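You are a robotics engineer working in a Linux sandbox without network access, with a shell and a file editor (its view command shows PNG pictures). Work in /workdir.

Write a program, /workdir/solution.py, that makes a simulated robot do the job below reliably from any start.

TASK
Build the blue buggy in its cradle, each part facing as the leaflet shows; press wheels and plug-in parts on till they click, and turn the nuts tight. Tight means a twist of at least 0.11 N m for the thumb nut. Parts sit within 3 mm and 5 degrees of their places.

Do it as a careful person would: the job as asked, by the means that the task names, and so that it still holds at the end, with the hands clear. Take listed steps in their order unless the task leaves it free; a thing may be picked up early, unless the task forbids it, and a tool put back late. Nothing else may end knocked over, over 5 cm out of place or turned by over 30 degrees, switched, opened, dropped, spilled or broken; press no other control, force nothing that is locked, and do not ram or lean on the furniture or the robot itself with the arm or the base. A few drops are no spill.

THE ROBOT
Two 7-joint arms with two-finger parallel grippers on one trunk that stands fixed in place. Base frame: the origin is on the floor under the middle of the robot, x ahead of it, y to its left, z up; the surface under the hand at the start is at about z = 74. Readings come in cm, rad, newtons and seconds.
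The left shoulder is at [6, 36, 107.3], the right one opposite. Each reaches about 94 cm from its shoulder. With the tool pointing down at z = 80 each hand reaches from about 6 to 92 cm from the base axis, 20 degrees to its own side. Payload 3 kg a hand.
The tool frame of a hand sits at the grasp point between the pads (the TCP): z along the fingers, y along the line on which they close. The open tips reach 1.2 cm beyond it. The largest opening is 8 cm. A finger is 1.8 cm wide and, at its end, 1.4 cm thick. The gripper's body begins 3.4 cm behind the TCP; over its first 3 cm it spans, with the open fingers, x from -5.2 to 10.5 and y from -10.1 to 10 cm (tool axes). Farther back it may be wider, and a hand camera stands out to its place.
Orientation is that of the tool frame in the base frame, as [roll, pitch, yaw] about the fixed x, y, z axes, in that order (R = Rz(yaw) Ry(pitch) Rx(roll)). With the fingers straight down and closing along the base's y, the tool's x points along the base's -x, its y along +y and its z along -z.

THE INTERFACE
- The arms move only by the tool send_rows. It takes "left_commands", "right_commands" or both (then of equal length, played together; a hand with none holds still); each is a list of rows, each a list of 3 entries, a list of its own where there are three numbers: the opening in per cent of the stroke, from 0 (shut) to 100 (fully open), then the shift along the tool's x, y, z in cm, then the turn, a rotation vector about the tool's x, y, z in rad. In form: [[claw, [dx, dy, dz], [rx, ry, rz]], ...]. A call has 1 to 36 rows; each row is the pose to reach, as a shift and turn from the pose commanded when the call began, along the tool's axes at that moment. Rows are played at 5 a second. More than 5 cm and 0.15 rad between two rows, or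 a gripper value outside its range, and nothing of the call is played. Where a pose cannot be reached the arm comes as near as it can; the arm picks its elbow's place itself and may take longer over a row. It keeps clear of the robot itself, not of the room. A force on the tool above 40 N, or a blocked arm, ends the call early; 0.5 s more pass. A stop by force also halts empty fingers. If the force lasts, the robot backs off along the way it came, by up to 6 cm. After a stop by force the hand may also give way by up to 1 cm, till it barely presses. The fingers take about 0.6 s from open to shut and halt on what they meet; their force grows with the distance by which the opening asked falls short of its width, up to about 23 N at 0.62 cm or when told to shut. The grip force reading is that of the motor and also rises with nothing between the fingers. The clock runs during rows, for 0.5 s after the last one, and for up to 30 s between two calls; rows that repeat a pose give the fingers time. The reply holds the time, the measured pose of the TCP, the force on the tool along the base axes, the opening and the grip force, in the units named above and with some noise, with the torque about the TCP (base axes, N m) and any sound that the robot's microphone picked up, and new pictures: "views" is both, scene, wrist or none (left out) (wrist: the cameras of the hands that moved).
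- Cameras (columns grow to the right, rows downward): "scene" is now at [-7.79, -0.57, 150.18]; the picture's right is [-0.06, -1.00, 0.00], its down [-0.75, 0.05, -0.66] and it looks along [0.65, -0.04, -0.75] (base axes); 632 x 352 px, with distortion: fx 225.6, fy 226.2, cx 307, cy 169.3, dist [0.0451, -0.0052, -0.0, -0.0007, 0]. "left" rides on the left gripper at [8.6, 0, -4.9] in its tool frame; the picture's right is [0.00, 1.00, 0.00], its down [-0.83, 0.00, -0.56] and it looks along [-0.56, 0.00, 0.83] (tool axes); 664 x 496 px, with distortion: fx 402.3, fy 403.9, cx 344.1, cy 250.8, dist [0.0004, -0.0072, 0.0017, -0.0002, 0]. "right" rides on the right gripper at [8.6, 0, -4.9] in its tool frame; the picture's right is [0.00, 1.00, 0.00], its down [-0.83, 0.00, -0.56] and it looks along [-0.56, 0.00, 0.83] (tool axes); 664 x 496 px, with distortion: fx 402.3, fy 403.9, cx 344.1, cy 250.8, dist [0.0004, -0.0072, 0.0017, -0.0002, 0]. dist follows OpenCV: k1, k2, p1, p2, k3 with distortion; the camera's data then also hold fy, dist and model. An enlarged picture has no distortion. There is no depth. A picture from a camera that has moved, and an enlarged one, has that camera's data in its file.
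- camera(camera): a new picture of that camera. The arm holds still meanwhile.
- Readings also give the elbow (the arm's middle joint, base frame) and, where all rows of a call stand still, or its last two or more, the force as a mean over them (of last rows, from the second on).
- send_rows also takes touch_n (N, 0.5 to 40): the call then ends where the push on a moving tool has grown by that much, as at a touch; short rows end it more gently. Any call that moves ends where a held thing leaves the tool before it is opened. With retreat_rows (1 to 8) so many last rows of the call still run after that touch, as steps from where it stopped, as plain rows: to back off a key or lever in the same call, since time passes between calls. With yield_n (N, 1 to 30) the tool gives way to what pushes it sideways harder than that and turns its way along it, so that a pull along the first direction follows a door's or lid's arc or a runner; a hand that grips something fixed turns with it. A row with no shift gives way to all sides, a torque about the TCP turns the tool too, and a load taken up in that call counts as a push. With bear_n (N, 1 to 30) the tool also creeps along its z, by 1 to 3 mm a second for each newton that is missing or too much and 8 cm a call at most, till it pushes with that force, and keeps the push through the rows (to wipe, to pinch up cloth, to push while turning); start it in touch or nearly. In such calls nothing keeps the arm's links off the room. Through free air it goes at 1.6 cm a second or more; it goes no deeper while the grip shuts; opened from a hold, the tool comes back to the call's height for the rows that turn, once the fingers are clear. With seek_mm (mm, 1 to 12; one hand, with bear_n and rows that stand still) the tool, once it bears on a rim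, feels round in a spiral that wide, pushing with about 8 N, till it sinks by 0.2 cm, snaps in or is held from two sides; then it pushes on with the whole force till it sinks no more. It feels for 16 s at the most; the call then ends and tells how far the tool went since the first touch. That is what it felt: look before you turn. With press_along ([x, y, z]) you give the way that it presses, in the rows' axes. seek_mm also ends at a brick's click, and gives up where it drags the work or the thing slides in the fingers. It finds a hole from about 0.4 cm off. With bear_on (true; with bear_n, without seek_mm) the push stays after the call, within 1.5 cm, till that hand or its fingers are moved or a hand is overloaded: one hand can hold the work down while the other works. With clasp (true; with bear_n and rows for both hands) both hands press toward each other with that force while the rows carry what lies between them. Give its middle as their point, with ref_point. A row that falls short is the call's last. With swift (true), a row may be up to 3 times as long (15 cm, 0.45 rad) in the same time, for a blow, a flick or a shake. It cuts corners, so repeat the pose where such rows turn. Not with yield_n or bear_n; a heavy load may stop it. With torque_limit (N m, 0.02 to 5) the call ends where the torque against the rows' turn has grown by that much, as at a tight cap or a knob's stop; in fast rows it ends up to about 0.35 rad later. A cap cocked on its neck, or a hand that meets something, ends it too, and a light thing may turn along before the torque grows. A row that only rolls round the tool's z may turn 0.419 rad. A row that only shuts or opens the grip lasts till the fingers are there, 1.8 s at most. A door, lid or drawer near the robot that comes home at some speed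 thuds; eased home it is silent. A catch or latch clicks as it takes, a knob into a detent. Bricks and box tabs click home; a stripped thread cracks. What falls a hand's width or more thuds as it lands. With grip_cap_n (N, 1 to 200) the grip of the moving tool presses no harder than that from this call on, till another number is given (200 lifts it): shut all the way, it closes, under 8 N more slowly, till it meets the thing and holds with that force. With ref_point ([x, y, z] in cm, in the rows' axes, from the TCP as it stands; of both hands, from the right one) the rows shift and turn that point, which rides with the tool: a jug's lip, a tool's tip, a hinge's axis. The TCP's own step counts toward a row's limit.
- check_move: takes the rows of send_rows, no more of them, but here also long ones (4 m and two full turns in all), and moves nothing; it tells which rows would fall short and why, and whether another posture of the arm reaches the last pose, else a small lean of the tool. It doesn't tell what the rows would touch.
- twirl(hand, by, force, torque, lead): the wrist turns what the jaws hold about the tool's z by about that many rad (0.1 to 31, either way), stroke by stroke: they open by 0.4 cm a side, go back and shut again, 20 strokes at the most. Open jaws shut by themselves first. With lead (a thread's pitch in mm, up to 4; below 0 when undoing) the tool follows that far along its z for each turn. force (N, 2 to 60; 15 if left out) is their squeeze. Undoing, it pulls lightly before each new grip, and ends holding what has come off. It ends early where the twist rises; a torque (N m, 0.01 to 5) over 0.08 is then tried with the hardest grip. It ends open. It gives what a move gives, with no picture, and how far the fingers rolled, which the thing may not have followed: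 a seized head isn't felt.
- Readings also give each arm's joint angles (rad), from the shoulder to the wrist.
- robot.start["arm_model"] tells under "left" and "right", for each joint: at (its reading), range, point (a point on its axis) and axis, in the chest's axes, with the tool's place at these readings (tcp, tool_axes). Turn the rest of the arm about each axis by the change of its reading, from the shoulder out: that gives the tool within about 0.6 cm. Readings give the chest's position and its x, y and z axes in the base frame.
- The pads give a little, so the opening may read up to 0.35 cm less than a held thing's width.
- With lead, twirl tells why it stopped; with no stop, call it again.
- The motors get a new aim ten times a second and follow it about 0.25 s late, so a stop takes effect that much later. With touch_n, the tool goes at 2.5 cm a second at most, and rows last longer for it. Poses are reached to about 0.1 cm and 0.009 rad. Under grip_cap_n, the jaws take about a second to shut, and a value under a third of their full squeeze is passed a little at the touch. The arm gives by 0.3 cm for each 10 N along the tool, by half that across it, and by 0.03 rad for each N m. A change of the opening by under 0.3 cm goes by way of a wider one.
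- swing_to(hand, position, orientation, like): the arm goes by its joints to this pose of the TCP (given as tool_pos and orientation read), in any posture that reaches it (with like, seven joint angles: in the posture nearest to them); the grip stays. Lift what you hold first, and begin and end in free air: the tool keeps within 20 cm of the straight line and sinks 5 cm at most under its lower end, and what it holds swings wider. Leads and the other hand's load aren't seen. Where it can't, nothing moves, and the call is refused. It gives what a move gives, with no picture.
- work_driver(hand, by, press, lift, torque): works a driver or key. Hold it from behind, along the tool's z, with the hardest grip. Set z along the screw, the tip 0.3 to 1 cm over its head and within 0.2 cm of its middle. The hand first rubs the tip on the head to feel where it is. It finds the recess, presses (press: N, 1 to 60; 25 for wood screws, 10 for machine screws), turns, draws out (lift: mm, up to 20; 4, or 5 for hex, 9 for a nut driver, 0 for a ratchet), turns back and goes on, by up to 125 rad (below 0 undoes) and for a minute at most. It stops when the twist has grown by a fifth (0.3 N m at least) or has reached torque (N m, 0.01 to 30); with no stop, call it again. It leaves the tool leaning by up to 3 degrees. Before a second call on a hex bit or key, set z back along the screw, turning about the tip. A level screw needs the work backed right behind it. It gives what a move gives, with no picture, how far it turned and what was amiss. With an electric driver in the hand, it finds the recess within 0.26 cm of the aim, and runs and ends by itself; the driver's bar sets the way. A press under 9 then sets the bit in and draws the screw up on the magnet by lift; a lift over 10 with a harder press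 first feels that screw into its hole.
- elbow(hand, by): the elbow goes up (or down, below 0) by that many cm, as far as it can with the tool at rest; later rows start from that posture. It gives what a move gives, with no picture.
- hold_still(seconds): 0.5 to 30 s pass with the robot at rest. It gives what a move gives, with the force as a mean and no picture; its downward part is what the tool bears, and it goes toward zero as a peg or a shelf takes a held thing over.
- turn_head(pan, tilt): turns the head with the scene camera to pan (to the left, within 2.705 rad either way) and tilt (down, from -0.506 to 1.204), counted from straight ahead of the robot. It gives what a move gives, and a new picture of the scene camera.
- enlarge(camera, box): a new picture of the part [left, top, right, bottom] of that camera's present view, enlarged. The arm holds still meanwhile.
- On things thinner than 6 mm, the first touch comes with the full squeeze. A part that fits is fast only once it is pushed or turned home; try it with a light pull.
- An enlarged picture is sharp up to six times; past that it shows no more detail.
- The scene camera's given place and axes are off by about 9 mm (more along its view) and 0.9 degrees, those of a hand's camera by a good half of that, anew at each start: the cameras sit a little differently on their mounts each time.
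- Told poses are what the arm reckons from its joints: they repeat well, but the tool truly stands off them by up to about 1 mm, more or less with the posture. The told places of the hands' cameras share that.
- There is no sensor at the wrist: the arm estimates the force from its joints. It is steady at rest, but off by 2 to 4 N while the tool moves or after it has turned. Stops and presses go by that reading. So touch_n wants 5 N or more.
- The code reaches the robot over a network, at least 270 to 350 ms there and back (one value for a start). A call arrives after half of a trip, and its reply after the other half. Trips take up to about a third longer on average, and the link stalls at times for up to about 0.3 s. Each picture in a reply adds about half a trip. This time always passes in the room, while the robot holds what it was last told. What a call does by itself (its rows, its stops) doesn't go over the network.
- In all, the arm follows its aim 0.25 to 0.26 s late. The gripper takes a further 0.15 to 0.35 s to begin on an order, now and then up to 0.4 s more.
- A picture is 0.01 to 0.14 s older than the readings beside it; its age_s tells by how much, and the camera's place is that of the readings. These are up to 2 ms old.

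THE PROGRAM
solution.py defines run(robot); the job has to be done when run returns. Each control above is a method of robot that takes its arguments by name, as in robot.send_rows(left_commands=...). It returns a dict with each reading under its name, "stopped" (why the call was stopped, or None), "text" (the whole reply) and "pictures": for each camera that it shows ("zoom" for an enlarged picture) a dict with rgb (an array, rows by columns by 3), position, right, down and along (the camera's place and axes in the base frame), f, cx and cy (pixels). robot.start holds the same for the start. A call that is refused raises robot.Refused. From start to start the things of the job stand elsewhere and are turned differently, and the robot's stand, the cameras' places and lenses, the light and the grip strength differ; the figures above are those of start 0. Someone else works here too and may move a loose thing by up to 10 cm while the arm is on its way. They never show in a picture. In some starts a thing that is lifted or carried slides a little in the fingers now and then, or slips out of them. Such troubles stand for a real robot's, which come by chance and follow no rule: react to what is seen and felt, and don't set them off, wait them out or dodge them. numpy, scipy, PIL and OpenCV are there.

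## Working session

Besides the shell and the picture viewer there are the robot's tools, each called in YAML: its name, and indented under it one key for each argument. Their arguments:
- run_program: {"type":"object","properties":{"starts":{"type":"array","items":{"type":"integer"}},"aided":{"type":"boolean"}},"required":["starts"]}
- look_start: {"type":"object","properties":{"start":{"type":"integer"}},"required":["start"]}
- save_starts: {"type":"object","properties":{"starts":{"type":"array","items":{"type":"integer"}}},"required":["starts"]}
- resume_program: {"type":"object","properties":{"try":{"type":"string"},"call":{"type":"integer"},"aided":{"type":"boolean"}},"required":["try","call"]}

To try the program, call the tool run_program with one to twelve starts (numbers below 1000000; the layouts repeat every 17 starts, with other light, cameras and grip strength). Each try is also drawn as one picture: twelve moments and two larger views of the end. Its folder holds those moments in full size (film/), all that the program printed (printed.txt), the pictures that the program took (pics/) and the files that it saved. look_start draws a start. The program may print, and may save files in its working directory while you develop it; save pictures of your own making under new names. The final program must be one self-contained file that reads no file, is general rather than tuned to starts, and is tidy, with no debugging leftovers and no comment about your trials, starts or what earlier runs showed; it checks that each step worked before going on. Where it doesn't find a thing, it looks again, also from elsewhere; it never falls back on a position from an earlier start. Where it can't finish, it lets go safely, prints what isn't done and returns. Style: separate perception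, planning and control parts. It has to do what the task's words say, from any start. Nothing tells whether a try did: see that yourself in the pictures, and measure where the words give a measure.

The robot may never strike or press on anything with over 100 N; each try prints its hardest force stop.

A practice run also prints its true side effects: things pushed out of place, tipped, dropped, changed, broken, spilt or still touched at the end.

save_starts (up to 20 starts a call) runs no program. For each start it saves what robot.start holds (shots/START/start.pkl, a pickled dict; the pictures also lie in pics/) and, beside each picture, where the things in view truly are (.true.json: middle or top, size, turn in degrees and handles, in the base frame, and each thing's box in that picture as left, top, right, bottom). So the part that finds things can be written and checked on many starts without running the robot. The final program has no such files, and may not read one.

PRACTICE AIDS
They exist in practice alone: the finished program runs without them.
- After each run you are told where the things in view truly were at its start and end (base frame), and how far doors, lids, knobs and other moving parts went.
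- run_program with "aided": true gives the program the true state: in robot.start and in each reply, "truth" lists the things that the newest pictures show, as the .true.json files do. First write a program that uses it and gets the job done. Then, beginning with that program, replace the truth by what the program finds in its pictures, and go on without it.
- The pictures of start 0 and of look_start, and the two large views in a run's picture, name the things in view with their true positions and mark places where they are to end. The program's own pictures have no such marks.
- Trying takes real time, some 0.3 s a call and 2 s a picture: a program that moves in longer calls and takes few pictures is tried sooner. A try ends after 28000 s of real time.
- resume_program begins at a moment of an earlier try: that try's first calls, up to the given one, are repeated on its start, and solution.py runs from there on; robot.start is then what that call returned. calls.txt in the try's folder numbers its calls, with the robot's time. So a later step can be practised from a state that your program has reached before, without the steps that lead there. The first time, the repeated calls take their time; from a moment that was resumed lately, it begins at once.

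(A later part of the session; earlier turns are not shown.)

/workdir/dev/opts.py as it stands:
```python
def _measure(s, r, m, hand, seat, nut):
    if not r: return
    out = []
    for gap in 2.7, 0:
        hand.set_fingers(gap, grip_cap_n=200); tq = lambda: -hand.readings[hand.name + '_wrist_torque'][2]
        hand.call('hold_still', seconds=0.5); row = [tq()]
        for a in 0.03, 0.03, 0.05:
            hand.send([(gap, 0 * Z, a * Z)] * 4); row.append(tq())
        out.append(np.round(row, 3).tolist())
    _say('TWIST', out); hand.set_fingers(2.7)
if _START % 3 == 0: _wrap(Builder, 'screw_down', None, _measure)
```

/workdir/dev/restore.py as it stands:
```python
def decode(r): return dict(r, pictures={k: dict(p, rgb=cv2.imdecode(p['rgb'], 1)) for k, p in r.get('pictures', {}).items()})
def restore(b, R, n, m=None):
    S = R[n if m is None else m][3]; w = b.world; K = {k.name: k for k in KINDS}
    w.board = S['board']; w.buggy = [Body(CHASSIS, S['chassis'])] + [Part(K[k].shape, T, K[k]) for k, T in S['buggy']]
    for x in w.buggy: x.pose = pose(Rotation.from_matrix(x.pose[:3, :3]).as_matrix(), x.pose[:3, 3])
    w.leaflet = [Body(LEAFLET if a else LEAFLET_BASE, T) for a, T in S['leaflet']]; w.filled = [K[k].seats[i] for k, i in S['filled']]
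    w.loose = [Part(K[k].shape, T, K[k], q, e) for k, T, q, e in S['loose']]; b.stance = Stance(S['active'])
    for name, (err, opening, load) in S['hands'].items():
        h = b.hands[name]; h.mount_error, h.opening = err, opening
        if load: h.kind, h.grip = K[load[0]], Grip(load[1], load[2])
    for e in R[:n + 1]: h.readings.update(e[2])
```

```bash
cd /workdir; cat src/cc_world.py; cat dev/ed.py; cat dev/trailer.py
```

```text
def find_chassis(view):
    """The rough pose of the chassis in a picture of the whole table."""
    ahead = shift((50, 0, TABLE_HEIGHT - TABLE_LEVEL))
    view.expect([Body(TABLE, ahead), Body(BOARD, ahead)])
    view.expect([Body(TABLE, ahead)])
    board = search_level(BOARD, ahead, [view], (18, 22, 0.2))
    view.expect([Body(TABLE, board), Body(BOARD, board)])
    return search_level(CHASSIS, shift(board[:3, 3]), [view], (5, 5, 0.05))


def nearest_twin(kind, T, other):
    """Among the poses that are the same as T for this kind of part, the one nearest to another."""
    twins = T @ kind.twins
    twin = twins[np.einsum('nij,ij->n', twins[:, :3, :3], other[:3, :3]).argmax()]
    if len(twins) < len(ROUND):
        return twin
    return nudged(other, np.r_[twin[:3, 3] - other[:3, 3], aligning(other[:3, 2], twin[:3, 2])])


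def mismatch(kind, a, b):
    """The distance and the angle between two poses of a part, whatever its symmetry."""
    middle = shift(kind.shape.middle)
    return apart(nearest_twin(kind, a, b) @ middle, b @ middle)


class World:
    """What the robot knows: the board with its cradle, the leaflet, the buggy so far and the loose parts."""

    POOR, FAIR, GOOD = 0.35, 0.55, 0.8

    def __init__(self, chassis):
        self.board = chassis
        self.buggy = [Body(CHASSIS, chassis)]
        self.filled = []
        self.leaflet = [Body(LEAFLET, chassis @ shift((18, 12 * s, TABLE_LEVEL)) @ LEAFLET_LEAN) for s in SIDES]
        self.loose = []

    @property
    def chassis(self):
        return self.buggy[0].pose

    def fixtures(self):
        return [Body(shape, self.board) for shape in (TABLE, BOARD, CRADLE, PEGS)] + self.leaflet

    def bodies(self, without=None):
        return [body for body in self.fixtures() + self.buggy + self.loose if body is not without]

    def parts(self, kind):
        return [part for part in self.loose if part.kind is kind]

    def open_seats(self, kind):
        return [seat for seat in kind.seats if not any(seat is other for other in self.filled)]

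    def fill(self, kind, seat):
        self.filled.append(seat)
        self.buggy.append(Part(kind.shape, self.chassis @ seat, kind))

    def outward(self, kind, seat):
        return self.chassis[:3, :3] @ kind.outward(seat)

    def hindrances(self, kind, seats):
        """The loose parts that lie on the buggy, or where a part of this kind has to pass to reach these seats."""
        way = [Body(kind.shape, shift(out * self.outward(kind, seat)) @ self.chassis @ seat)
               for seat in seats for out in (0, kind.travel + 0.7)]
        return [part for part in self.loose if max(overlap(part, body) for body in self.buggy + way) > -0.4]

    def free_spot(self, radius, side, without=None):
        """A point on one side of the board, clear of the wheels' way, where a part of that radius has most room."""
        local = [(x, y * side, BOARD_LEVEL) for x in np.linspace(radius - 14, 13 - radius, 12)
                 for y in np.linspace(12, 32 - radius, 12) if y > min(18 + radius, 22) or abs(x + 3) > 3 + radius]
        spots = apply(self.board, local)
        free = np.min([body.distance(spots + Z) + (body.shape is PEGS) for body in self.bodies(without)[2:]]
                      + [radius + (body.distance(spots + 5 * Z) - 4) / 2 for body in self.buggy + self.leaflet[:1]], 0)
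        return spots[np.argmax(np.minimum(free, radius + 4) - 0.08 * np.hypot(spots[:, 0] - 45, spots[:, 1]))]

    def find_board(self, views):
        jig = [Body(BOARD, self.board), Body(CRADLE, self.board)]
        fit_edges(jig, views, self.buggy + self.loose, 0.5, (0.3, 0.3, 0.03, 1e-3, 1e-3, 0.02))
        self.board = jig[0].pose

    def find_leaflet(self, views):
        for view in views:
            view.expect([Body(TABLE, shift(-4 * Z) @ self.board), Body(BOARD, self.board), *self.buggy])
        behind = self.board @ shift((24, 0, TABLE_LEVEL)) @ LEAFLET_LEAN
        sheet = Body(LEAFLET, search_level(LEAFLET_FOOT, behind, views, (8, 25, 0.25)))
        fit_edges([sheet], views, self.buggy, 2.5, (2, 2, 0.02, 1e-3, 1e-3, 0.1))
        self.leaflet = [sheet, Body(LEAFLET_BASE, sheet.pose @ inverse(LEAFLET_LEAN))]

    def prepare(self, views, without=None):
        """Tells the views what is known, and gives the known bodies and their relief."""
        known = self.bodies(without)
        for view in views:
            view.expect(known)
        return Relief(known, self.board[:3, 3]), known

    def missing(self, kind):
        return len(self.open_seats(kind)) - len(self.parts(kind))

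    def take_stock(self, views):
        """Looks in the views for all parts that are not accounted for, the large kinds first."""
        for kind in sorted(KINDS, key=lambda kind: -appearance(kind.shape)[2].mean()):
            tried, parts = [], []
            for least in self.GOOD, 0.7, self.FAIR:
                if self.missing(kind):
                    relief, known = self.prepare(views)
                    spots = [spot for spot in relief.spots(kind, views)
                             if all(np.linalg.norm(spot - other) > 1 for other in tried)][:self.missing(kind) + 2]
                    tried += spots
                    parts += [recognise(kind, spot, views, relief, known) for spot in spots]
                for part in sorted(parts, key=lambda part: -part.quality):
                    if self.missing(kind) and part.quality > least and all(overlap(part, body) < 0.4 for body in self.bodies()):
                        self.loose.append(part)
                        parts.remove(part)

    def forget_absent(self, views):
        """Drops the loose parts at whose places the views show something else."""
        for view in views:
            view.expect(self.fixtures() + self.buggy)
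        for part in list(self.loose):
            seeing = [view for view in views if view.shows(part.middle)]
            if len(seeing) > 1 and judge(replace(part), seeing, self.bodies(part), slack=(0.1, 0.03)).quality < self.POOR:
                self.loose.remove(part)

    def examine(self, part, views):
        """Finds a loose part anew in close views, and drops it if it is not there."""
        if not views:
            return
        relief, known = self.prepare(views, part)
        found = max(recognise(part.kind, part.middle, views, relief, known),
                    judge_lying(part.kind, part.pose, views, relief, known), key=lambda part: part.quality)
        part.pose, part.quality, part.examined = found.pose, found.quality, True
        if part.quality < self.FAIR:
            self.loose.remove(part)

    def confirm(self, part, view):
        """Refines a loose part's pose by a view from just over it, and tells whether it lies as was thought."""
        relief, known = self.prepare([view], part)
        slack = LEVEL_SLACK if part.level else (0.15, 0.04)
        same = judge(replace(part), [view], known, reach=0.3, slack=slack)
        rival = recognise(part.kind, part.middle, [view], relief, known)
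        distance, angle = mismatch(part.kind, rival.pose, same.pose)
        if rival.quality > same.quality + 0.03 and (distance > 0.6 or angle > 0.4):
            return False
        if rival.quality > same.quality + 0.1 and rival.level and part.level:
            same = rival
        if same.quality < self.FAIR - 0.1:
            return False
        part.pose = nearest_twin(part.kind, same.pose, part.pose)
        return True

    def follow_buggy(self, views, others=()):
        """Refits the buggy, which has play in its cradle and may drag the board along. Tells how well it shows."""
        others = [Body(CRADLE, self.board), *self.loose, *others]
        level = shift(Z * (self.board[2, 3] - self.chassis[2, 3])) @ levelled(CHASSIS, self.chassis)

        def placed(T):
            return [Body(body.shape, T @ inverse(self.chassis) @ body.pose) for body in self.buggy]

        def fitted(T):
            bodies = placed(T)
            fit = fit_edges(bodies, views, others, 0.25, (0.15, 0.15, 0.06, 0.002, 0.002, 0.02))
            return fit.agreement - max(0, abs(bodies[0].pose[2, 3] - level[2, 3]) - 0.15), bodies

        poses, bodies = stirred(level, 0 * Z, level_steps((1.3, 1.3, 0.05))), placed(level)
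        scores = -0.03 * np.linalg.norm(poses[:, :2, 3] - level[:2, 3], axis=1)
        for view in views:
            edges = np.vstack([np.hstack(outline(body, view, [b for b in bodies + others if b is not body])) for body in bodies])
            if len(edges):
                local = np.c_[apply(inverse(level), edges[:, :3]), edges[:, 3:] @ level[:3, :3]]
                scores += Sketch(view, edges[:, :3].mean(0), 14).score(CHASSIS, poses, local[::2])
        firm, pushed = fitted(level), fitted(poses[scores.argmax()])
        agreement, bodies = pushed if pushed[0] > firm[0] + 0.04 else firm
        if agreement > self.POOR:
            for body, found in zip(self.buggy, bodies):
                body.pose = found.pose
            offset = step_between(self.board, self.chassis) * [1, 1, 0, 0, 0, 1]
            play = np.repeat([0.35, 0.05], 3)
            self.board = nudged(self.board, offset - np.clip(offset, -play, play))
        return agreement

    def find_held(self, part, tool, view):
        """The part as it sits in the fingers, between whose pads it may have slid or turned."""
        view.expect(self.bodies())
        axes = tool[:3, :3]
        firm = judge(replace(part), [view], [], reach=0.25, slack=(0.08, 0.1, 0.08, 0.015, 0.015, 0.015), axes=axes)
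        poses = stirred(part.pose, part.shape.middle, np.array(
            [np.r_[axes @ (x, 0, z), axes @ (0, angle, 0)]
             for x, z, angle in itertools.product(np.linspace(-1.5, 1.5, 11), np.linspace(-0.9, 1.2, 8), np.linspace(-0.9, 0.9, 13))]))
        rate = rating(part.shape, part.middle, [view])
        slid = [judge(replace(part, pose=T), [view], [], reach=0.3, slack=(0.4, 0.1, 0.4, 0.03, 0.2, 0.03), axes=axes)
                for T in (part.pose, *poses[np.argsort(-rate(poses))[:3]])]
        found = max(firm, *slid, key=lambda found: found.quality - (found is not firm) * (
            0.04 + np.dot(mismatch(part.kind, found.pose, part.pose), (0.07, 0.25))))
        return replace(found, pose=nearest_twin(part.kind, found.pose, part.pose))

    def find_seated(self, kind, seat, views):
        """The part that has just been put on a seat."""
        self.follow_buggy(views, [Body(kind.shape, self.chassis @ seat)])
        known = self.prepare(views)[1]
        home, proud = (judge(Part(kind.shape, self.chassis @ shift(out * kind.outward(seat)) @ seat, kind), views, known,
                             reach=0.35, slack=(0.2, 0.05)) for out in (0, 0.45))
        return proud if proud.quality > home.quality + 0.03 else home
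def rep(f,a,b,n=1):
    p='/workdir/'+(f if '/' in f else {'a':'src/a_geometry.py','b':'src/b_kit.py','c':'src/c_perception.py','w':'src/cc_world.py','d':'src/d_kinematics.py','e':'src/e_planning.py','f':'src/f_control.py','t':'dev/trailer.py'}[f]); s=open(p).read()
    if isinstance(a,tuple):
        assert s.count(a[0])==1,(a[0],s.count(a[0])); i=s.index(a[0]); j=s.index(a[1],i+1) if a[1] else len(s); s=s[:i]+b+s[j:]
    else:
        assert s.count(a)==n,(a,s.count(a)); s=s.replace(a,b)
    open(p,'w').write(s)


# ---- development harness (not part of the final program)
import os, time, pickle, traceback, sys
cv2.setNumThreads(1)
np.set_printoptions(suppress=True, precision=2, linewidth=250)
_LOG = open(os.environ.get('DEVLOG', 'log.txt'), 'w'); _S = {'clock': 0, 'n': 0, 't0': time.time(), 'truth': [], 'depth': 0}
_NAMES = {'drive motor':'motor','buggy battery':'battery','deck spacer':'spacer','upper deck':'deck','drive wheel':'wheel','thumb nut':'nut','computer board':'computer','driver board':'driver','range finder':'sensor','light bar':'strip'}
def _say(*a): print('%d %.0fs' % (_S['n'], _S['clock']), ' '.join(' '.join(map(str, a)).split()).replace('[ ', '['), file=_LOG, flush=True)
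def _rpy(T): return Rotation.from_matrix(T[:3, :3]).as_euler('xyz', degrees=True).round().astype(int)
def _d(A, B):
    s = step_between(A, B); return '%s %s' % (s[:3].round(2), (s[3:] / DEG).round(1))
def _part(p):
    s = '%s %s %s q%.2f' % (p.kind.name, p.middle.round(1), _rpy(p.pose), p.quality)
    c = [t for t in _S['truth'] if _NAMES.get(t['name']) == p.kind.name]
    if c:
        t = min(c, key=lambda t: np.linalg.norm(t['centre'] - p.middle)); s += ' err%s' % (p.middle - t['centre']).round(2)
    return s
def _st(s): return '-' if not s else '%s lean%.0f w%.1f c%.1f' % (s.hand[0], np.arccos(np.clip(-s.tool[2, 2], -1, 1)) / DEG, s.grip.width, s.cost + s.grip.cost)
def _snap():
    b = _S.get('b')
    if not b: return None
    w = b.world
    return dict(board=w.board, chassis=w.chassis, leaflet=[(x.shape is LEAFLET, x.pose) for x in w.leaflet], buggy=[(p.kind.name, p.pose) for p in w.buggy[1:]],
                filled=[(k.name, i) for k in KINDS for i, s in enumerate(k.seats) if any(s is f for f in w.filled)], loose=[(p.kind.name, p.pose, p.quality, p.examined) for p in w.loose],
                hands={n: (h.mount_error, h.opening, h.kind and (h.kind.name, h.grip.pose, h.grip.width)) for n, h in b.hands.items()}, active=b.stance.hand)
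class _Rec:
    def __init__(s, robot):
        s._r = robot; s.start = robot.start; s.Refused = robot.Refused; s._f = open(os.environ.get('DEVREC', 'rec.pkl'), 'wb'); s._dump('start', {}, robot.start)
    def _dump(s, name, kw, r):
        if isinstance(r, dict): r = dict(r, pictures={k: dict(p, rgb=cv2.imencode('.png', p['rgb'])[1]) for k, p in r.get('pictures', {}).items()})
        pickle.dump((name, kw, r, _snap()), s._f); s._f.flush()
    def __getattr__(s, name):
        def f(**kw):
            try: r = getattr(s._r, name)(**kw)
            except s.Refused as e:
                _say('REFUSED', name, str(e)[:150]); s._dump(name, kw, str(e)); raise
            _S['n'] += 1; _S['clock'] = r.get('clock', _S['clock'])
            if r.get('pictures'): _S['truth'] = r.get('truth', [])
            s._dump(name, kw, r)
            heard = [l for l in r['text'].split('\n') if 'heard' in l]
            h = kw.get('hand') or ('left' if 'left_commands' in kw else 'right')
            if r['stopped'] or heard or name == 'twirl': _say('   ', name, str(r['stopped']).replace('the force on the tool changed by as much as was asked', 'TOUCH').split(';')[0], *heard, 'F', r.get(h + '_force'), r.get('fingers rolled', ''))
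            if os.path.exists('/workdir/STOP'): raise SystemExit
            return r
        return f
def _wrap(cls, name, before=None, after=None):
    f = getattr(cls, name)
    def g(self, *a, **k):
        m = before(self, *a, **k) if before else None
        r = f(self, *a, **k)
        if after: after(self, r, m, *a)
        return r
    setattr(cls, name, g)
_wrap(Trouble, '__init__', lambda s, m: _say('TROUBLE', m))
_wrap(World, 'take_stock', lambda s, v: list(s.loose), lambda s, r, m, v: ([_say('  found', _part(p)) for p in s.loose if p not in m and (m or p.quality < 0.7 or p.pose[2, 2] < .99 and p.kind.name not in ('spacer', 'motor'))], _say('stock: missing', [k.name for k in KINDS if s.missing(k)], 'chassis', s.chassis[:3, 3])))
_wrap(World, 'forget_absent', lambda s, v: list(s.loose), lambda s, r, m, v: [_say('  forgot', _part(p)) for p in m if p not in s.loose])
_wrap(World, 'examine', lambda s, p, v: p.pose, lambda s, r, m, p, v: _say('  examine', _part(p), len(v), 'moved %.2f %.2f' % mismatch(p.kind, m, p.pose)))
_wrap(World, 'confirm', lambda s, p, v: p.pose, lambda s, r, m, p, v: _say('  confirm', r, _part(p), _d(m, p.pose), 'q', np.array(_S['q'][:1] + [max(_S['q'][1:] or [0])])))
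_wrap(World, 'prepare', lambda s, *a: _S.update(q=[]))
_wrap(World, 'follow_buggy', lambda s, *a: s.chassis, lambda s, r, m, *a: _say('  buggy %.2f' % r, _d(s.board, s.chassis)))
_wrap(World, 'find_held', lambda s, *a: _S.update(q=[]), lambda s, r, m, p, T, v: _say('  held', _d(inverse(T) @ p.pose @ shift(p.shape.middle), inverse(T) @ r.pose @ shift(p.shape.middle)), 'q', np.array(_S['q'][:1] + [max(_S['q'][1:])]), *_part(r).partition(' err')[1:]))
_wrap(World, 'find_seated', None, lambda s, r, m, k, seat, v: _say('  seated', k.name, _d(s.chassis @ seat @ shift(k.shape.middle), r.pose @ shift(k.shape.middle)), 'q%.2f' % r.quality))
_wrap(Planner, 'next_move', lambda s, *a, **k: time.process_time(), lambda s, m, t, *a: _say('PLAN', _part(m.part).partition(' err')[0] if m.part else None, '|', _st(m.take), '|', _st(m.leave), 'SPOT' if m.seat is None else m.seat[:2, 3], 'HANDOVER' if m.give else '', '%.0fs' % (time.process_time() - t)))
_wrap(Builder, 'push_home', lambda s, h, *a: h.force, lambda s, r, m, h, seat, goal, *a: _say('  push', r, _d(goal, h.tool), 'dF', h.force - m))
_wrap(Hand, 'close_on', None, lambda s, r, m, k, g: _say('  gap', s.gap, s.readings[s.name + '_grasp_force']))
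_wrap(Builder, '__init__', None, lambda s, *a: _S.update(b=s))
_wrap(Planner, 'route', None, lambda s, r, m, *a: r or len(a) > 5 or pickle.dump((_S['n'], _snap(), a[:4]), open('route%d.pkl' % _S['n'], 'wb')))
_wrap(Hand, 'seek', lambda s, *a: s.tool, lambda s, r, m, *a: _say('  SEEK', _d(m, s.tool), r['text'].partition('head pan')[2].partition('\n')[2][:300]))
_judge = judge
def judge(*a, **k):
    p = _judge(*a, **k); _S.setdefault('q', []).append(p.quality); return p
_run = run
_START = int(os.getcwd().rpartition('start')[2] or 0) if 'start' in os.getcwd() else 0
exec(open('/workdir/dev/opts.py').read())
def run(robot):
    try: _run(_Rec(robot))
    except SystemExit: pass
    except Exception: _LOG.write(traceback.format_exc()); print('CRASH')
    _say('END real %.0fs cpu %.0fs' % (time.time() - _S['t0'], time.process_time()))
```

```bash
cd /workdir; cat dev/lib.py dev/lg.py dev/t27.py dev/t36.py dev/rec.py; cat runs/022*/log.txt | cut -c1-170 | grep -v '^(' | head -70
```

```text
import sys,pickle,time,os,glob
os.environ['OMP_NUM_THREADS']=os.environ['OPENBLAS_NUM_THREADS']='1'
sys.path.insert(0,'/workdir/dev')
for f in sorted(glob.glob('/workdir/src/*.py')): exec(compile(open(f).read(),f,'exec'))
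from mont import mont
from data import survey as survey_data, start as start_data
np.set_printoptions(suppress=True,precision=2,linewidth=200); cv2.setNumThreads(1)
K={k.name:k for k in KINDS}
def rpy(T): return Rotation.from_matrix(T[:3,:3]).as_euler('xyz',degrees=True).round(1)
def mkview(p,err=np.eye(4)): return View(p,err,[Body(fingers(round(p['gap'],1)),p['tool'])] if 'tool' in p else [])
def draw(v,bodies,others=(),scale=1,crop=None,gamma=0.7,size=None):
    im=(255*(v.rgb[:,:,::-1]/255.)**gamma).astype(np.uint8); off=np.zeros(2)
    if size:
        c=v.project(bodies[0].middle); r=v.focal/v.local(bodies[0].middle)[2]*(bodies[0].shape.radius+(crop or 0.5)); scale=size/2/r; off=c-r
        im=cv2.warpAffine(im,np.array([[scale,0,-off[0]*scale],[0,scale,-off[1]*scale]]),(size,size),flags=cv2.INTER_CUBIC)
    else: im=cv2.warpAffine(im,np.array([[scale,0,0],[0,scale,0.]]),(int(im.shape[1]*scale),int(im.shape[0]*scale)),flags=cv2.INTER_CUBIC)
    for b in bodies:
        for p in (v.project(outline(b,v,[o for o in [*bodies,*others] if o is not b])[0])-off)*scale: cv2.circle(im,tuple((p*16).round().astype(int)),10,(255,0,255),-1,cv2.LINE_AA,4)
    return np.ascontiguousarray(im[::-1,::-1])
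def paint_stats(pairs):
    "pairs: (view, bodies)"
    D={}
    for v,bodies in pairs:
        v.tints=None; v.expect(bodies)
        g=np.stack(np.meshgrid(np.arange(0,v.size[0],2),np.arange(0,v.size[1],2)),-1); rays=unit(np.insert((g-v.centre)/v.focal,2,1,-1))@v.pose[:3,:3].T
        d,p=first_hits(bodies,v.eye,rays.reshape(-1,3)); p[first_hits(v.hand,v.eye,rays.reshape(-1,3))[0]<d]=-1; p=p.reshape(g.shape[:2])
        for i,n in enumerate(PAINT_NAMES):
            m=cv2.erode(np.uint8(p==i),None)>0; t=v.tints[::2,::2][m]
            if len(t): D.setdefault(n,[]).append(t[np.random.randint(len(t),size=min(len(t),150))])
    for n in D:
        t=np.array([k[i] for k,i in zip(TINT_TICKS,np.unravel_index(np.concatenate(D[n]),[len(k) for k in TINT_TICKS]))]).T; t+=(np.random.rand(*t.shape)-.5)*[.1,.02,.02]
        m=np.median(t,0); h=unit(m[1:]+0.01); q=lambda x:np.percentile(x,[3,16,50,84,97]).round(3)
        print(f'{n:7s}',len(t),'L',q(t[:,0]),'ab %.3f %.3f'%tuple(m[1:]),'rad',q((t[:,1:]-m[1:])@h)*100,'tan',q((t[:,1:]-m[1:])@[h[1],-h[0]])*100)
NAMES={'drive motor':'motor','buggy battery':'battery','deck spacer':'spacer','upper deck':'deck','drive wheel':'wheel','thumb nut':'nut','computer board':'computer','driver board':'driver','range finder':'sensor','light bar':'strip'}
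def truths(shots):
    T={}
    for p in shots:
        for t in p.get('read',{}).get('truth',[]): T[(t['name'],tuple(np.round(t['centre'],0)))]=t
    return [dict(t,kind=NAMES[t['name']]) for t in T.values()]
def versus(part,T):
    c=[t for t in T if t['kind']==part.kind.name]; tilt=np.arccos(np.clip(part.pose[2,2],-1,1))/DEG
    s='%-8s %s tilt %3.0f yaw %4.0f q %.2f (%.2f %.2f)'%(part.kind.name,part.middle.round(1),tilt,rpy(part.pose)[2],part.quality,*getattr(part,'why',(0,0)))
    if not c: return s,0,0
    t=min(c,key=lambda t:np.linalg.norm(t['centre']-part.middle)); d=np.linalg.norm(t['centre']-part.middle); tt=t.get('tilt',0)
    z=part.skin[:,2]; dz=np.abs([z.min(),z.max()]-np.array(t['foot_top_z'])).max() if 'foot_top_z' in t else 0
    return s+' | d %.2f dz %.2f tilt %s'%(d,dz,tt),d,dz
from rec import rec,pic,show
exec(open('/workdir/dev/restore.py').read())
class Fake:
    class Refused(Exception): pass
    def __init__(s,R): s.start=decode(R[0][2])
def state(R,n):
    "the Builder as it was when call n had just returned"
    global find_chassis
    f=find_chassis; find_chassis=lambda v:R[1][3]['chassis']; b=Builder(Fake(R)); find_chassis=f
    restore(b,R,n); return b
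def view(b,R,n):
    h=b.hands[R[n][1]['camera']]; return View(pic(R[n]),h.mount_error,[state(R,n).hands[h.name].bodies()[0]])
def truth(R,n,name): return [(np.round(t['centre'],1).tolist(),t.get('yaw'),t.get('tilt')) for t in R[n][2].get('truth',[]) if NAMES.get(t['name'])==name]
"""compact view of logs: python dev/lg.py RUN [starts]"""
import sys,glob,re
run=int(sys.argv[1]); 
for d in sorted(glob.glob('/workdir/runs/%03d_start*'%run),key=lambda d:int(d.rpartition('start')[2])):
    k=d.rpartition('start')[2]
    if sys.argv[2:] and k not in sys.argv[2:]: continue
    print('==',k,'L%d'%(int(k)%17)); n=0
    for l in open(d+'/log.txt'):
        l=l.rstrip(); w=l.split()+['']*3; nums=[[float(x) for x in g.split()] for g in re.findall(r'\[([-\d. e]+)\]',l)]; mx=lambda i:max(map(abs,nums[i])); t=w[2]
        if t in('found','gap'): continue
        if t=='PLAN' and not re.search(r'SPOT|HAND|None| c[3-9]\.',l): continue
        if t=='confirm' and w[3]=='True' and nums[-1][0]>0.52 and mx(-3)<0.3: continue
        if t=='held' and mx(0)<0.22 and mx(1)<2.5 and max(nums[2])>0.55: continue
        if t=='buggy' and float(w[3])>0.42 and mx(0)<0.33 and mx(1)<2.5: continue
        if t=='push' and w[3]=='True': continue
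        if t=='examine' and float(re.search(r' q([-\d.]+)',l)[1])>0.7 and float(w[-5])<0.3: continue
        if t=='seated' and mx(0)<0.17 and mx(1)<2.5 and float(l.rpartition('q')[2])>0.6: continue
        if t=='send_rows' and ('TOUCH' in l or 'snap' in l or 'it sank' in l) or t=='REFUSED': continue
        if t=='SEEK': l=l.partition(' stop')[0]
        if t=='twirl' and 'torque asked' in l: continue
        if t=='stock:' and '[]' in l: continue
        n+=1
        if n<(60 if sys.argv[2:] else 16) or t=='END': print(re.sub(r'\(stopped in (row \d+).*','\\1',l)[:140])
exec(open('/workdir/dev/lib.py').read())
for f in sorted(glob.glob('/workdir/runs/%s*/route*.pkl'%sys.argv[1])):
    run,k=map(int,f.split('/')[3].split('_start')); R=rec(run,k); n,S,(h,q0,q1,pts)=pickle.load(open(f,'rb'))
    R[n]=(*R[n][:3],S); b=state(R,n); pl=b.planner; L=pl.linkages[h]; oth=b.other(b.hands[h]).bodies()
    t=time.time(); r=pl.route(h,q0,q1,pts,oth)
    path=np.linspace(q0,q1,9); T=L.forward(path)[0]
    print(run,k,n,h,r and len(r),'%.1fs'%(time.time()-t))
    if not r: print('  ',q0,q1,T[0,:3,3],T[-1,:3,3],'\n   free',np.array([room(t,pts+[0,0,0,1.2],pl.obstacles()+oth) for t in T]).round(1),'limb',pl.limb_room(h,path).round(),'dev',np.abs(T[:,:3,3]-np.linspace(T[0,:3,3],T[-1,:3,3],9)).max(0),'z',T[:,2,3].round())
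"refused swings"
exec(open('/workdir/dev/lib.py').read())
for d in sorted(glob.glob('/workdir/runs/%s_start*'%sys.argv[1])):
    f=open(d+'/rec.pkl','rb'); n=-1; c=0; prev=None
    while True:
        try: e=pickle.load(f)
        except Exception: break
        if isinstance(e[2],dict):
            n+=1
            if n==0: L={h:Linkage(e[2],h) for h in HANDS}
            if 'left_joint angles' in e[2]: r=e[2]
        elif e[0]=='swing_to' and c<7:
            c+=1; h=e[1]['hand']; q=np.array(r[h+'_joint angles']); g=np.array(e[1]['like'])
            print(d[-7:],n,h[0],np.round(r[h+'_tool_pos']),np.round(e[1]['position']),q,g-q,e[2][:22])
print(L['left'].lowest,L['left'].highest)
import pickle,cv2,glob,numpy as np
def rec(run,start=None):
    d=glob.glob('/workdir/runs/%03d_start%s'%(run,'*' if start is None else start))[0]
    out=[]; f=open(d+'/rec.pkl','rb')
    while True:
        try: e=pickle.load(f)
        except Exception: break
        if isinstance(e[2],dict): out.append(e)
    return out
def pic(e):
    p=list(e[2]['pictures'].values())[-1]; return dict(p,rgb=cv2.imdecode(p['rgb'],1))
def show(R,a,b):
    for i in range(a,min(b+1,len(R))):
        n,kw,r=R[i][:3]; h=kw.get('hand') or kw.get('camera') or ('left' if 'left_commands' in kw else 'right')
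        rows=kw.get(h+'_commands'); o={k:v for k,v in kw.items() if not k.endswith('commands') and k not in('hand','like','position','orientation','camera')}
        if 'clock' in r: print(i,'%.1f'%r['clock'],n[:5],h[0],(len(rows),round(rows[-1][0]),np.round(rows[-1][1],2).tolist(),np.round(rows[-1][2],2).tolist()) if rows else '',o or '','P',r[h+'_tool_pos'],r[h+'_orientation'],'F',r[h+'_force'],'T',r[h+'_wrist_torque'][2],'g',r[h+'_finger_gap'],r[h+'_grasp_force'],(r['stopped'] or '')[:60])
if __name__=='__main__':
    import sys; a=list(map(int,sys.argv[1:])); show(rec(a[0],a[1]),a[2],a[3])
start 375.3 [48.78, 9.63, 84.21] 2.348 T -0.11 g 2.72 0.1  []
free 0.08 379.3 [48.83, 9.57, 84.24] 0.787 T -0.1 g 1.82 20.5  []
free 0.1 384.2 [48.82, 9.62, 84.22] 0.785 T -0.18 g 1.82 20.2  []
free 0.12 389.2 [48.82, 9.56, 84.25] 0.787 T -0.21 g 1.81 21.1  []
free 0.14 394.6 [48.8, 9.58, 84.23] 0.782 T 0.05 g 1.81 20.9  []
free 0.16 399.7 [48.84, 9.58, 84.22] 0.792 T -0.06 g 1.81 21.9  []
free 0.18 404.7 [48.86, 9.58, 84.25] 0.773 T -0.34 g 1.81 22.0  []
free 0.08 410.7 [48.85, 9.62, 84.23] 0.79 T -0.27 g 1.81 20.6  []
free 0.1 417.4 [48.85, 9.57, 84.27] 0.785 T -0.07 g 1.81 21.4  []
free 0.12 423.6 [48.82, 9.6, 84.27] 0.789 T -0.19 g 1.81 20.9  []
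free 0.14 430.7 [48.84, 9.59, 84.23] 0.786 T -0.07 g 1.81 21.4  []
free 0.16 435.4 [48.83, 9.6, 84.24] 2.063 T 0.18 g 1.81 21.2 stopped in row 3 (left hand): the torque grew by the amount asked; the commanded pose is now the measured one
free 0.18 441.8 [48.87, 9.58, 84.24] 0.785 T -0.33 g 1.81 20.9  []
batch 455.8 [48.83, 9.64, 84.27] 2.366 T -0.11 g 2.74 0.2  []
batch 467.4 [48.81, 9.58, 84.31] 2.363 T -0.18 g 2.73 0.1  []
batch 479.2 [48.81, 9.56, 84.22] 2.36 T -0.15 g 2.73 0.0  []
tight 485.2 [48.89, 9.57, 84.25] 0.779 T -0.15 g 1.81 21.1  []
tight 491.9 [48.87, 9.58, 84.26] 0.785 T -0.01 g 1.81 20.2  []
tight 498.6 [48.88, 9.57, 84.26] 0.782 T -0.11 g 1.81 20.6  []
tight 505.5 [48.9, 9.57, 84.26] 0.791 T -0.06 g 1.81 20.7  []
tight 511.3 [48.87, 9.6, 84.23] 1.712 T -0.13 g 1.81 20.8 stopped in row 5 (left hand): the torque grew by the amount asked; the commanded pose is now the measured one []
tight 519.0 [48.9, 9.57, 84.25] 0.792 T 0.13 g 1.85 20.3  []
tight 524.0 [48.84, 9.58, 84.25] 2.199 T 0.06 g 1.9 22.6 stopped in row 2 (left hand): the torque grew by the amount asked; the commanded pose is now the measured one []
tight 531.8 [48.87, 9.54, 84.26] 0.789 T 0.02 g 1.83 21.4  []
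tight 540.1 [48.92, 9.55, 84.3] 0.789 T 0.09 g 1.83 20.6  []
tight 547.9 [48.93, 9.57, 84.28] 0.784 T 0.05 g 1.83 19.7  []
tight 555.7 [48.96, 9.61, 84.28] 0.782 T -0.04 g 1.82 20.1  []
tight 560.8 [48.86, 9.57, 84.27] 2.293 T 0.23 g 1.85 21.5 stopped in row 2 (left hand): the torque grew by the amount asked; the commanded pose is now the measured one []
tight 568.6 [48.91, 9.56, 84.31] 0.785 T -0.05 g 1.81 20.4  []
tight 573.8 [48.87, 9.58, 84.3] 2.271 T 0.08 g 1.85 19.7 stopped in row 2 (left hand): the torque grew by the amount asked; the commanded pose is now the measured one []
tight 578.5 [48.88, 9.56, 84.28] 2.311 T 0.23 g 1.83 21.1 stopped in row 2 (left hand): the torque grew by the amount asked; the commanded pose is now the measured one []
tight 583.3 [48.89, 9.56, 84.27] 2.33 T 0.26 g 1.81 21.0 stopped in row 2 (left hand): the torque grew by the amount asked; the commanded pose is now the measured one []
tight 588.1 [48.89, 9.56, 84.26] 2.323 T 0.31 g 1.82 18.8 stopped in row 2 (left hand): the torque grew by the amount asked; the commanded pose is now the measured one []
tight 592.9 [48.88, 9.57, 84.25] 2.294 T 0.16 g 1.83 22.2 stopped in row 2 (left hand): the torque grew by the amount asked; the commanded pose is now the measured one []
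more 0.22 597.6 [48.88, 9.57, 84.24] 2.321 T 0.19 g 1.82 20.8 stopped in row 2 (left hand): the torque grew by the amount asked; the commanded pose is now the measured on
more 0.26 605.7 [48.92, 9.57, 84.28] 0.777 T -0.14 g 1.81 21.2  []
more 0.3 613.8 [48.86, 9.53, 84.29] 0.778 T -0.19 g 1.81 21.1  []
more 0.35 621.6 [48.89, 9.54, 84.28] 0.787 T -0.11 g 1.81 20.4  []
more 0.4 629.5 [48.88, 9.54, 84.28] 0.791 T -0.2 g 1.81 20.1  []
```

```bash
cd /workdir; cat runs/022*/log.txt | grep '^(' | tr '\n' ' '; echo; python dev/t27.py 021 2>&1 | cut -c1-260 | head -50
```

```text
(83.5, -67.0) (83.4, 24.0) (83.3, 113.0) (83.3, 203.0) (83.3, 113.0) (83.2, 24.0) (83.2, -66.0) (83.2, 204.0) (83.2, 167.0) (83.2, 165.0) (83.2, 165.0) (83.2, 164.0) (83.2, 164.0) (83.2, 163.0) (83.2, 162.0) (83.2, 162.0) (83.2, 161.0) (83.2, 161.0) (83.2, 161.0) (83.2, 160.0) (83.2, 160.0) (83.2, 159.0) (83.2, 159.0) (83.2, 158.0) (83.2, 158.0) (83.2, 158.0) (83.2, 158.0) 
21 40 283 left None 0.1s
   [ 0.06  0.64 -0.04  1.77  0.29  0.8   1.13] [ 0.79  0.59  0.03  1.93 -0.33  0.52 -2.05] [70.58 31.73 83.35] [ 50.58 -11.02  83.36] 
   free [ 1.6 -0.6  1.2  1.7  1.8  1.3  1.3  1.6  2.5] limb [11.  9. 10. 13. 16. 20. 23. 21. 19.] dev [4.32 1.05 0.26] z [83. 83. 83. 83. 83. 83. 83. 83. 83.]
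```

```bash
cd /workdir; python dev/lg.py 21 26 31 39 | cut -c1-150
```

```text
== 26 L9
127 270s PLAN driver [44.1 2. 76.9] [0 0 63] q0.91 | r lean0 w1.6 c0.0 | r lean0 w1.6 c0.0 SPOT 14s
140 309s PLAN wheel [56.9 48.5 74.6] [0 0 74] q1.07 | l lean0 w5.8 c0.8 | l lean0 w5.8 c0.0 SPOT 13s
162 369s held [0.2 -0.07 -0.27] [-0.8 -0.6 -1.9] q [0.57 0.67] err [-0.09 -0.09 0.24]
184 410s seated deck [0.01 -0.04 0.18] [-0.1 -0.2 0.1] q0.91
227 590s send_rows stopped in row 21 (left hand): the held thing left the tool F [0.7, 1.6, -0.2]
230 593s seated nut [0.03 0.06 0.37] [0.1 -0.3 -0. ] q1.02
235 602s seated nut [-0.03 0.04 0.42] [-0.2 -0. 0. ] q1.08
250 731s PLAN nut [80.2 36. 74.6] [0 0 -90] q0.95 | l lean11 w2.0 c0.8 | l lean11 w2.0 c0.4 SPOT 5s
260 754s held [0.18 -0. -0.24] [-0.2 -0. 0. ] q [0.9 0.98] err [-0.07 0.03 0.18]
268 769s examine nut [56.4 -9.3 76.5] [0 0 161] q1.13 err[-0.04 -0.01 0.08] 2 moved 0.32 0.01
295 915s PLAN nut [69. 8.6 76.4] [0 0 -44] q0.97 | r lean23 w2.0 c1.2 | r lean23 w2.0 c0.6 SPOT 2s
302 934s TROUBLE the fingers closed to 0.0 cm on the nut
310 949s forgot nut [69. 8.6 76.4] [0 0 -44] q0.00 err[5.3 1.26 -6.82]
353 1143s held [-0.28 -0.07 0.13] [-0.4 0.3 0.2] q [0.71 0.85] err [-0.02 -0.01 -0.11]
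417 1278s PLAN sensor [78.2 -15.6 74.8] [-61 -90 -62] q1.00 | r lean0 w2.9 c0.8 | r lean0 w2.9 c0.3 SPOT 18s
434 1330s PLAN sensor [46.7 -5.7 76.6] [155 -90 -38] q1.08 | r lean23 w4.4 c0.9 | r lean68 w4.4 c2.2 SPOT 1s
458 1382s swing_to stopped (right hand): the held thing left the tool heard: thud F [-1.3, -0.1, -0.8]
458 1382s TROUBLE the sensor slipped from the fingers
504 1483s PLAN strip [47.2 9.5 76.6] [0 0 70] q0.88 | l lean23 w5.6 c3.3 | l lean22 w5.6 c1.3 [0. 4.2] 1s
520 1520s END real 2557s cpu 160s
== 31 L14
241 706s PLAN nut [35.3 40.1 76.3] [0 0 -153] q0.98 | l lean0 w2.0 c3.4 | l lean0 w2.0 c0.5 [-5.8 3.6] 0s
326 959s PLAN driver [42.1 -30.5 75.3] [-37 0 -102] q0.82 | l lean0 w1.6 c1.9 | l lean37 w1.6 c1.5 SPOT 19s
409 1146s END real 2088s cpu 109s
== 39 L5
121 246s held [0.08 0.03 -0.06] [0.8 2.7 0. ] q [0.66 0.79] err [0.02 0.02 -0. ]
143 286s PLAN deck [51.2 -7.4 77.3] [0 0 -176] q0.95 | r lean0 w3.8 c0.6 | r lean0 w3.8 c0.6 SPOT 1s
161 320s examine deck [47.1 -16.2 77.7] [0 10 91] q0.86 err[-0.03 -0.15 -0.05] 2 moved 0.40 0.18
202 495s twirl None F [1.3, 0.2, 1.7] 10.001
203 540s twirl None F [1.4, -1.4, 0.7] 10.001
204 593s twirl None F [0.3, -0.7, 0.4] 10.001
215 696s twirl None F [0.9, -2.0, 1.3] 10.001
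216 759s twirl None F [1.3, -1.5, 1.9] 10.001
227 811s TWIST [[0.18, 0.17, 0.3, 0.31], [0.13, 0.09, 0.14, 0.01]]
268 958s TWIST [[0.19, 0.13, 0.16, 0.17], [0.16, 0.17, 0.11, 0.1]]
296 1112s twirl None F [0.8, -0.1, -3.0] 10.001
307 1167s TWIST [[0.11, 0.23, 0.17, 0.23], [0.12, 0.04, -0.02, -0.04]]
310 1171s PLAN nut [29.1 29.7 76.3] [0 0 -180] q0.86 | l lean34 w2.0 c1.3 | l lean34 w2.0 c1.0 SPOT 4s
320 1192s held [0.28 -0.02 -0.12] [-0.1 -0.8 -0. ] q [0.91 1.03] err [-0.07 -0.02 0.08]
337 1228s swing_to stopped (right hand): the held thing left the tool F [0.3, 0.7, 0.6]
337 1228s TROUBLE the nut slipped from the fingers
351 1256s PLAN nut [40.4 16.4 76.3] [0 0 -1] q1.02 | l lean11 w2.0 c1.1 | l lean11 w2.0 c0.6 SPOT 3s
407 1452s TWIST [[0.3, 0.37, 0.32, 0.38], [0.33, 0.2, 0.19, 0.21]]
503 1661s confirm False strip [64.3 33.9 74.7] [0 0 -134] q0.79 [0. 0. 0.] [0. 0. 0.] q [0.37 0.46]
503 1661s TROUBLE the strip does not lie as it did
550 1760s END real 3153s cpu 114s
```

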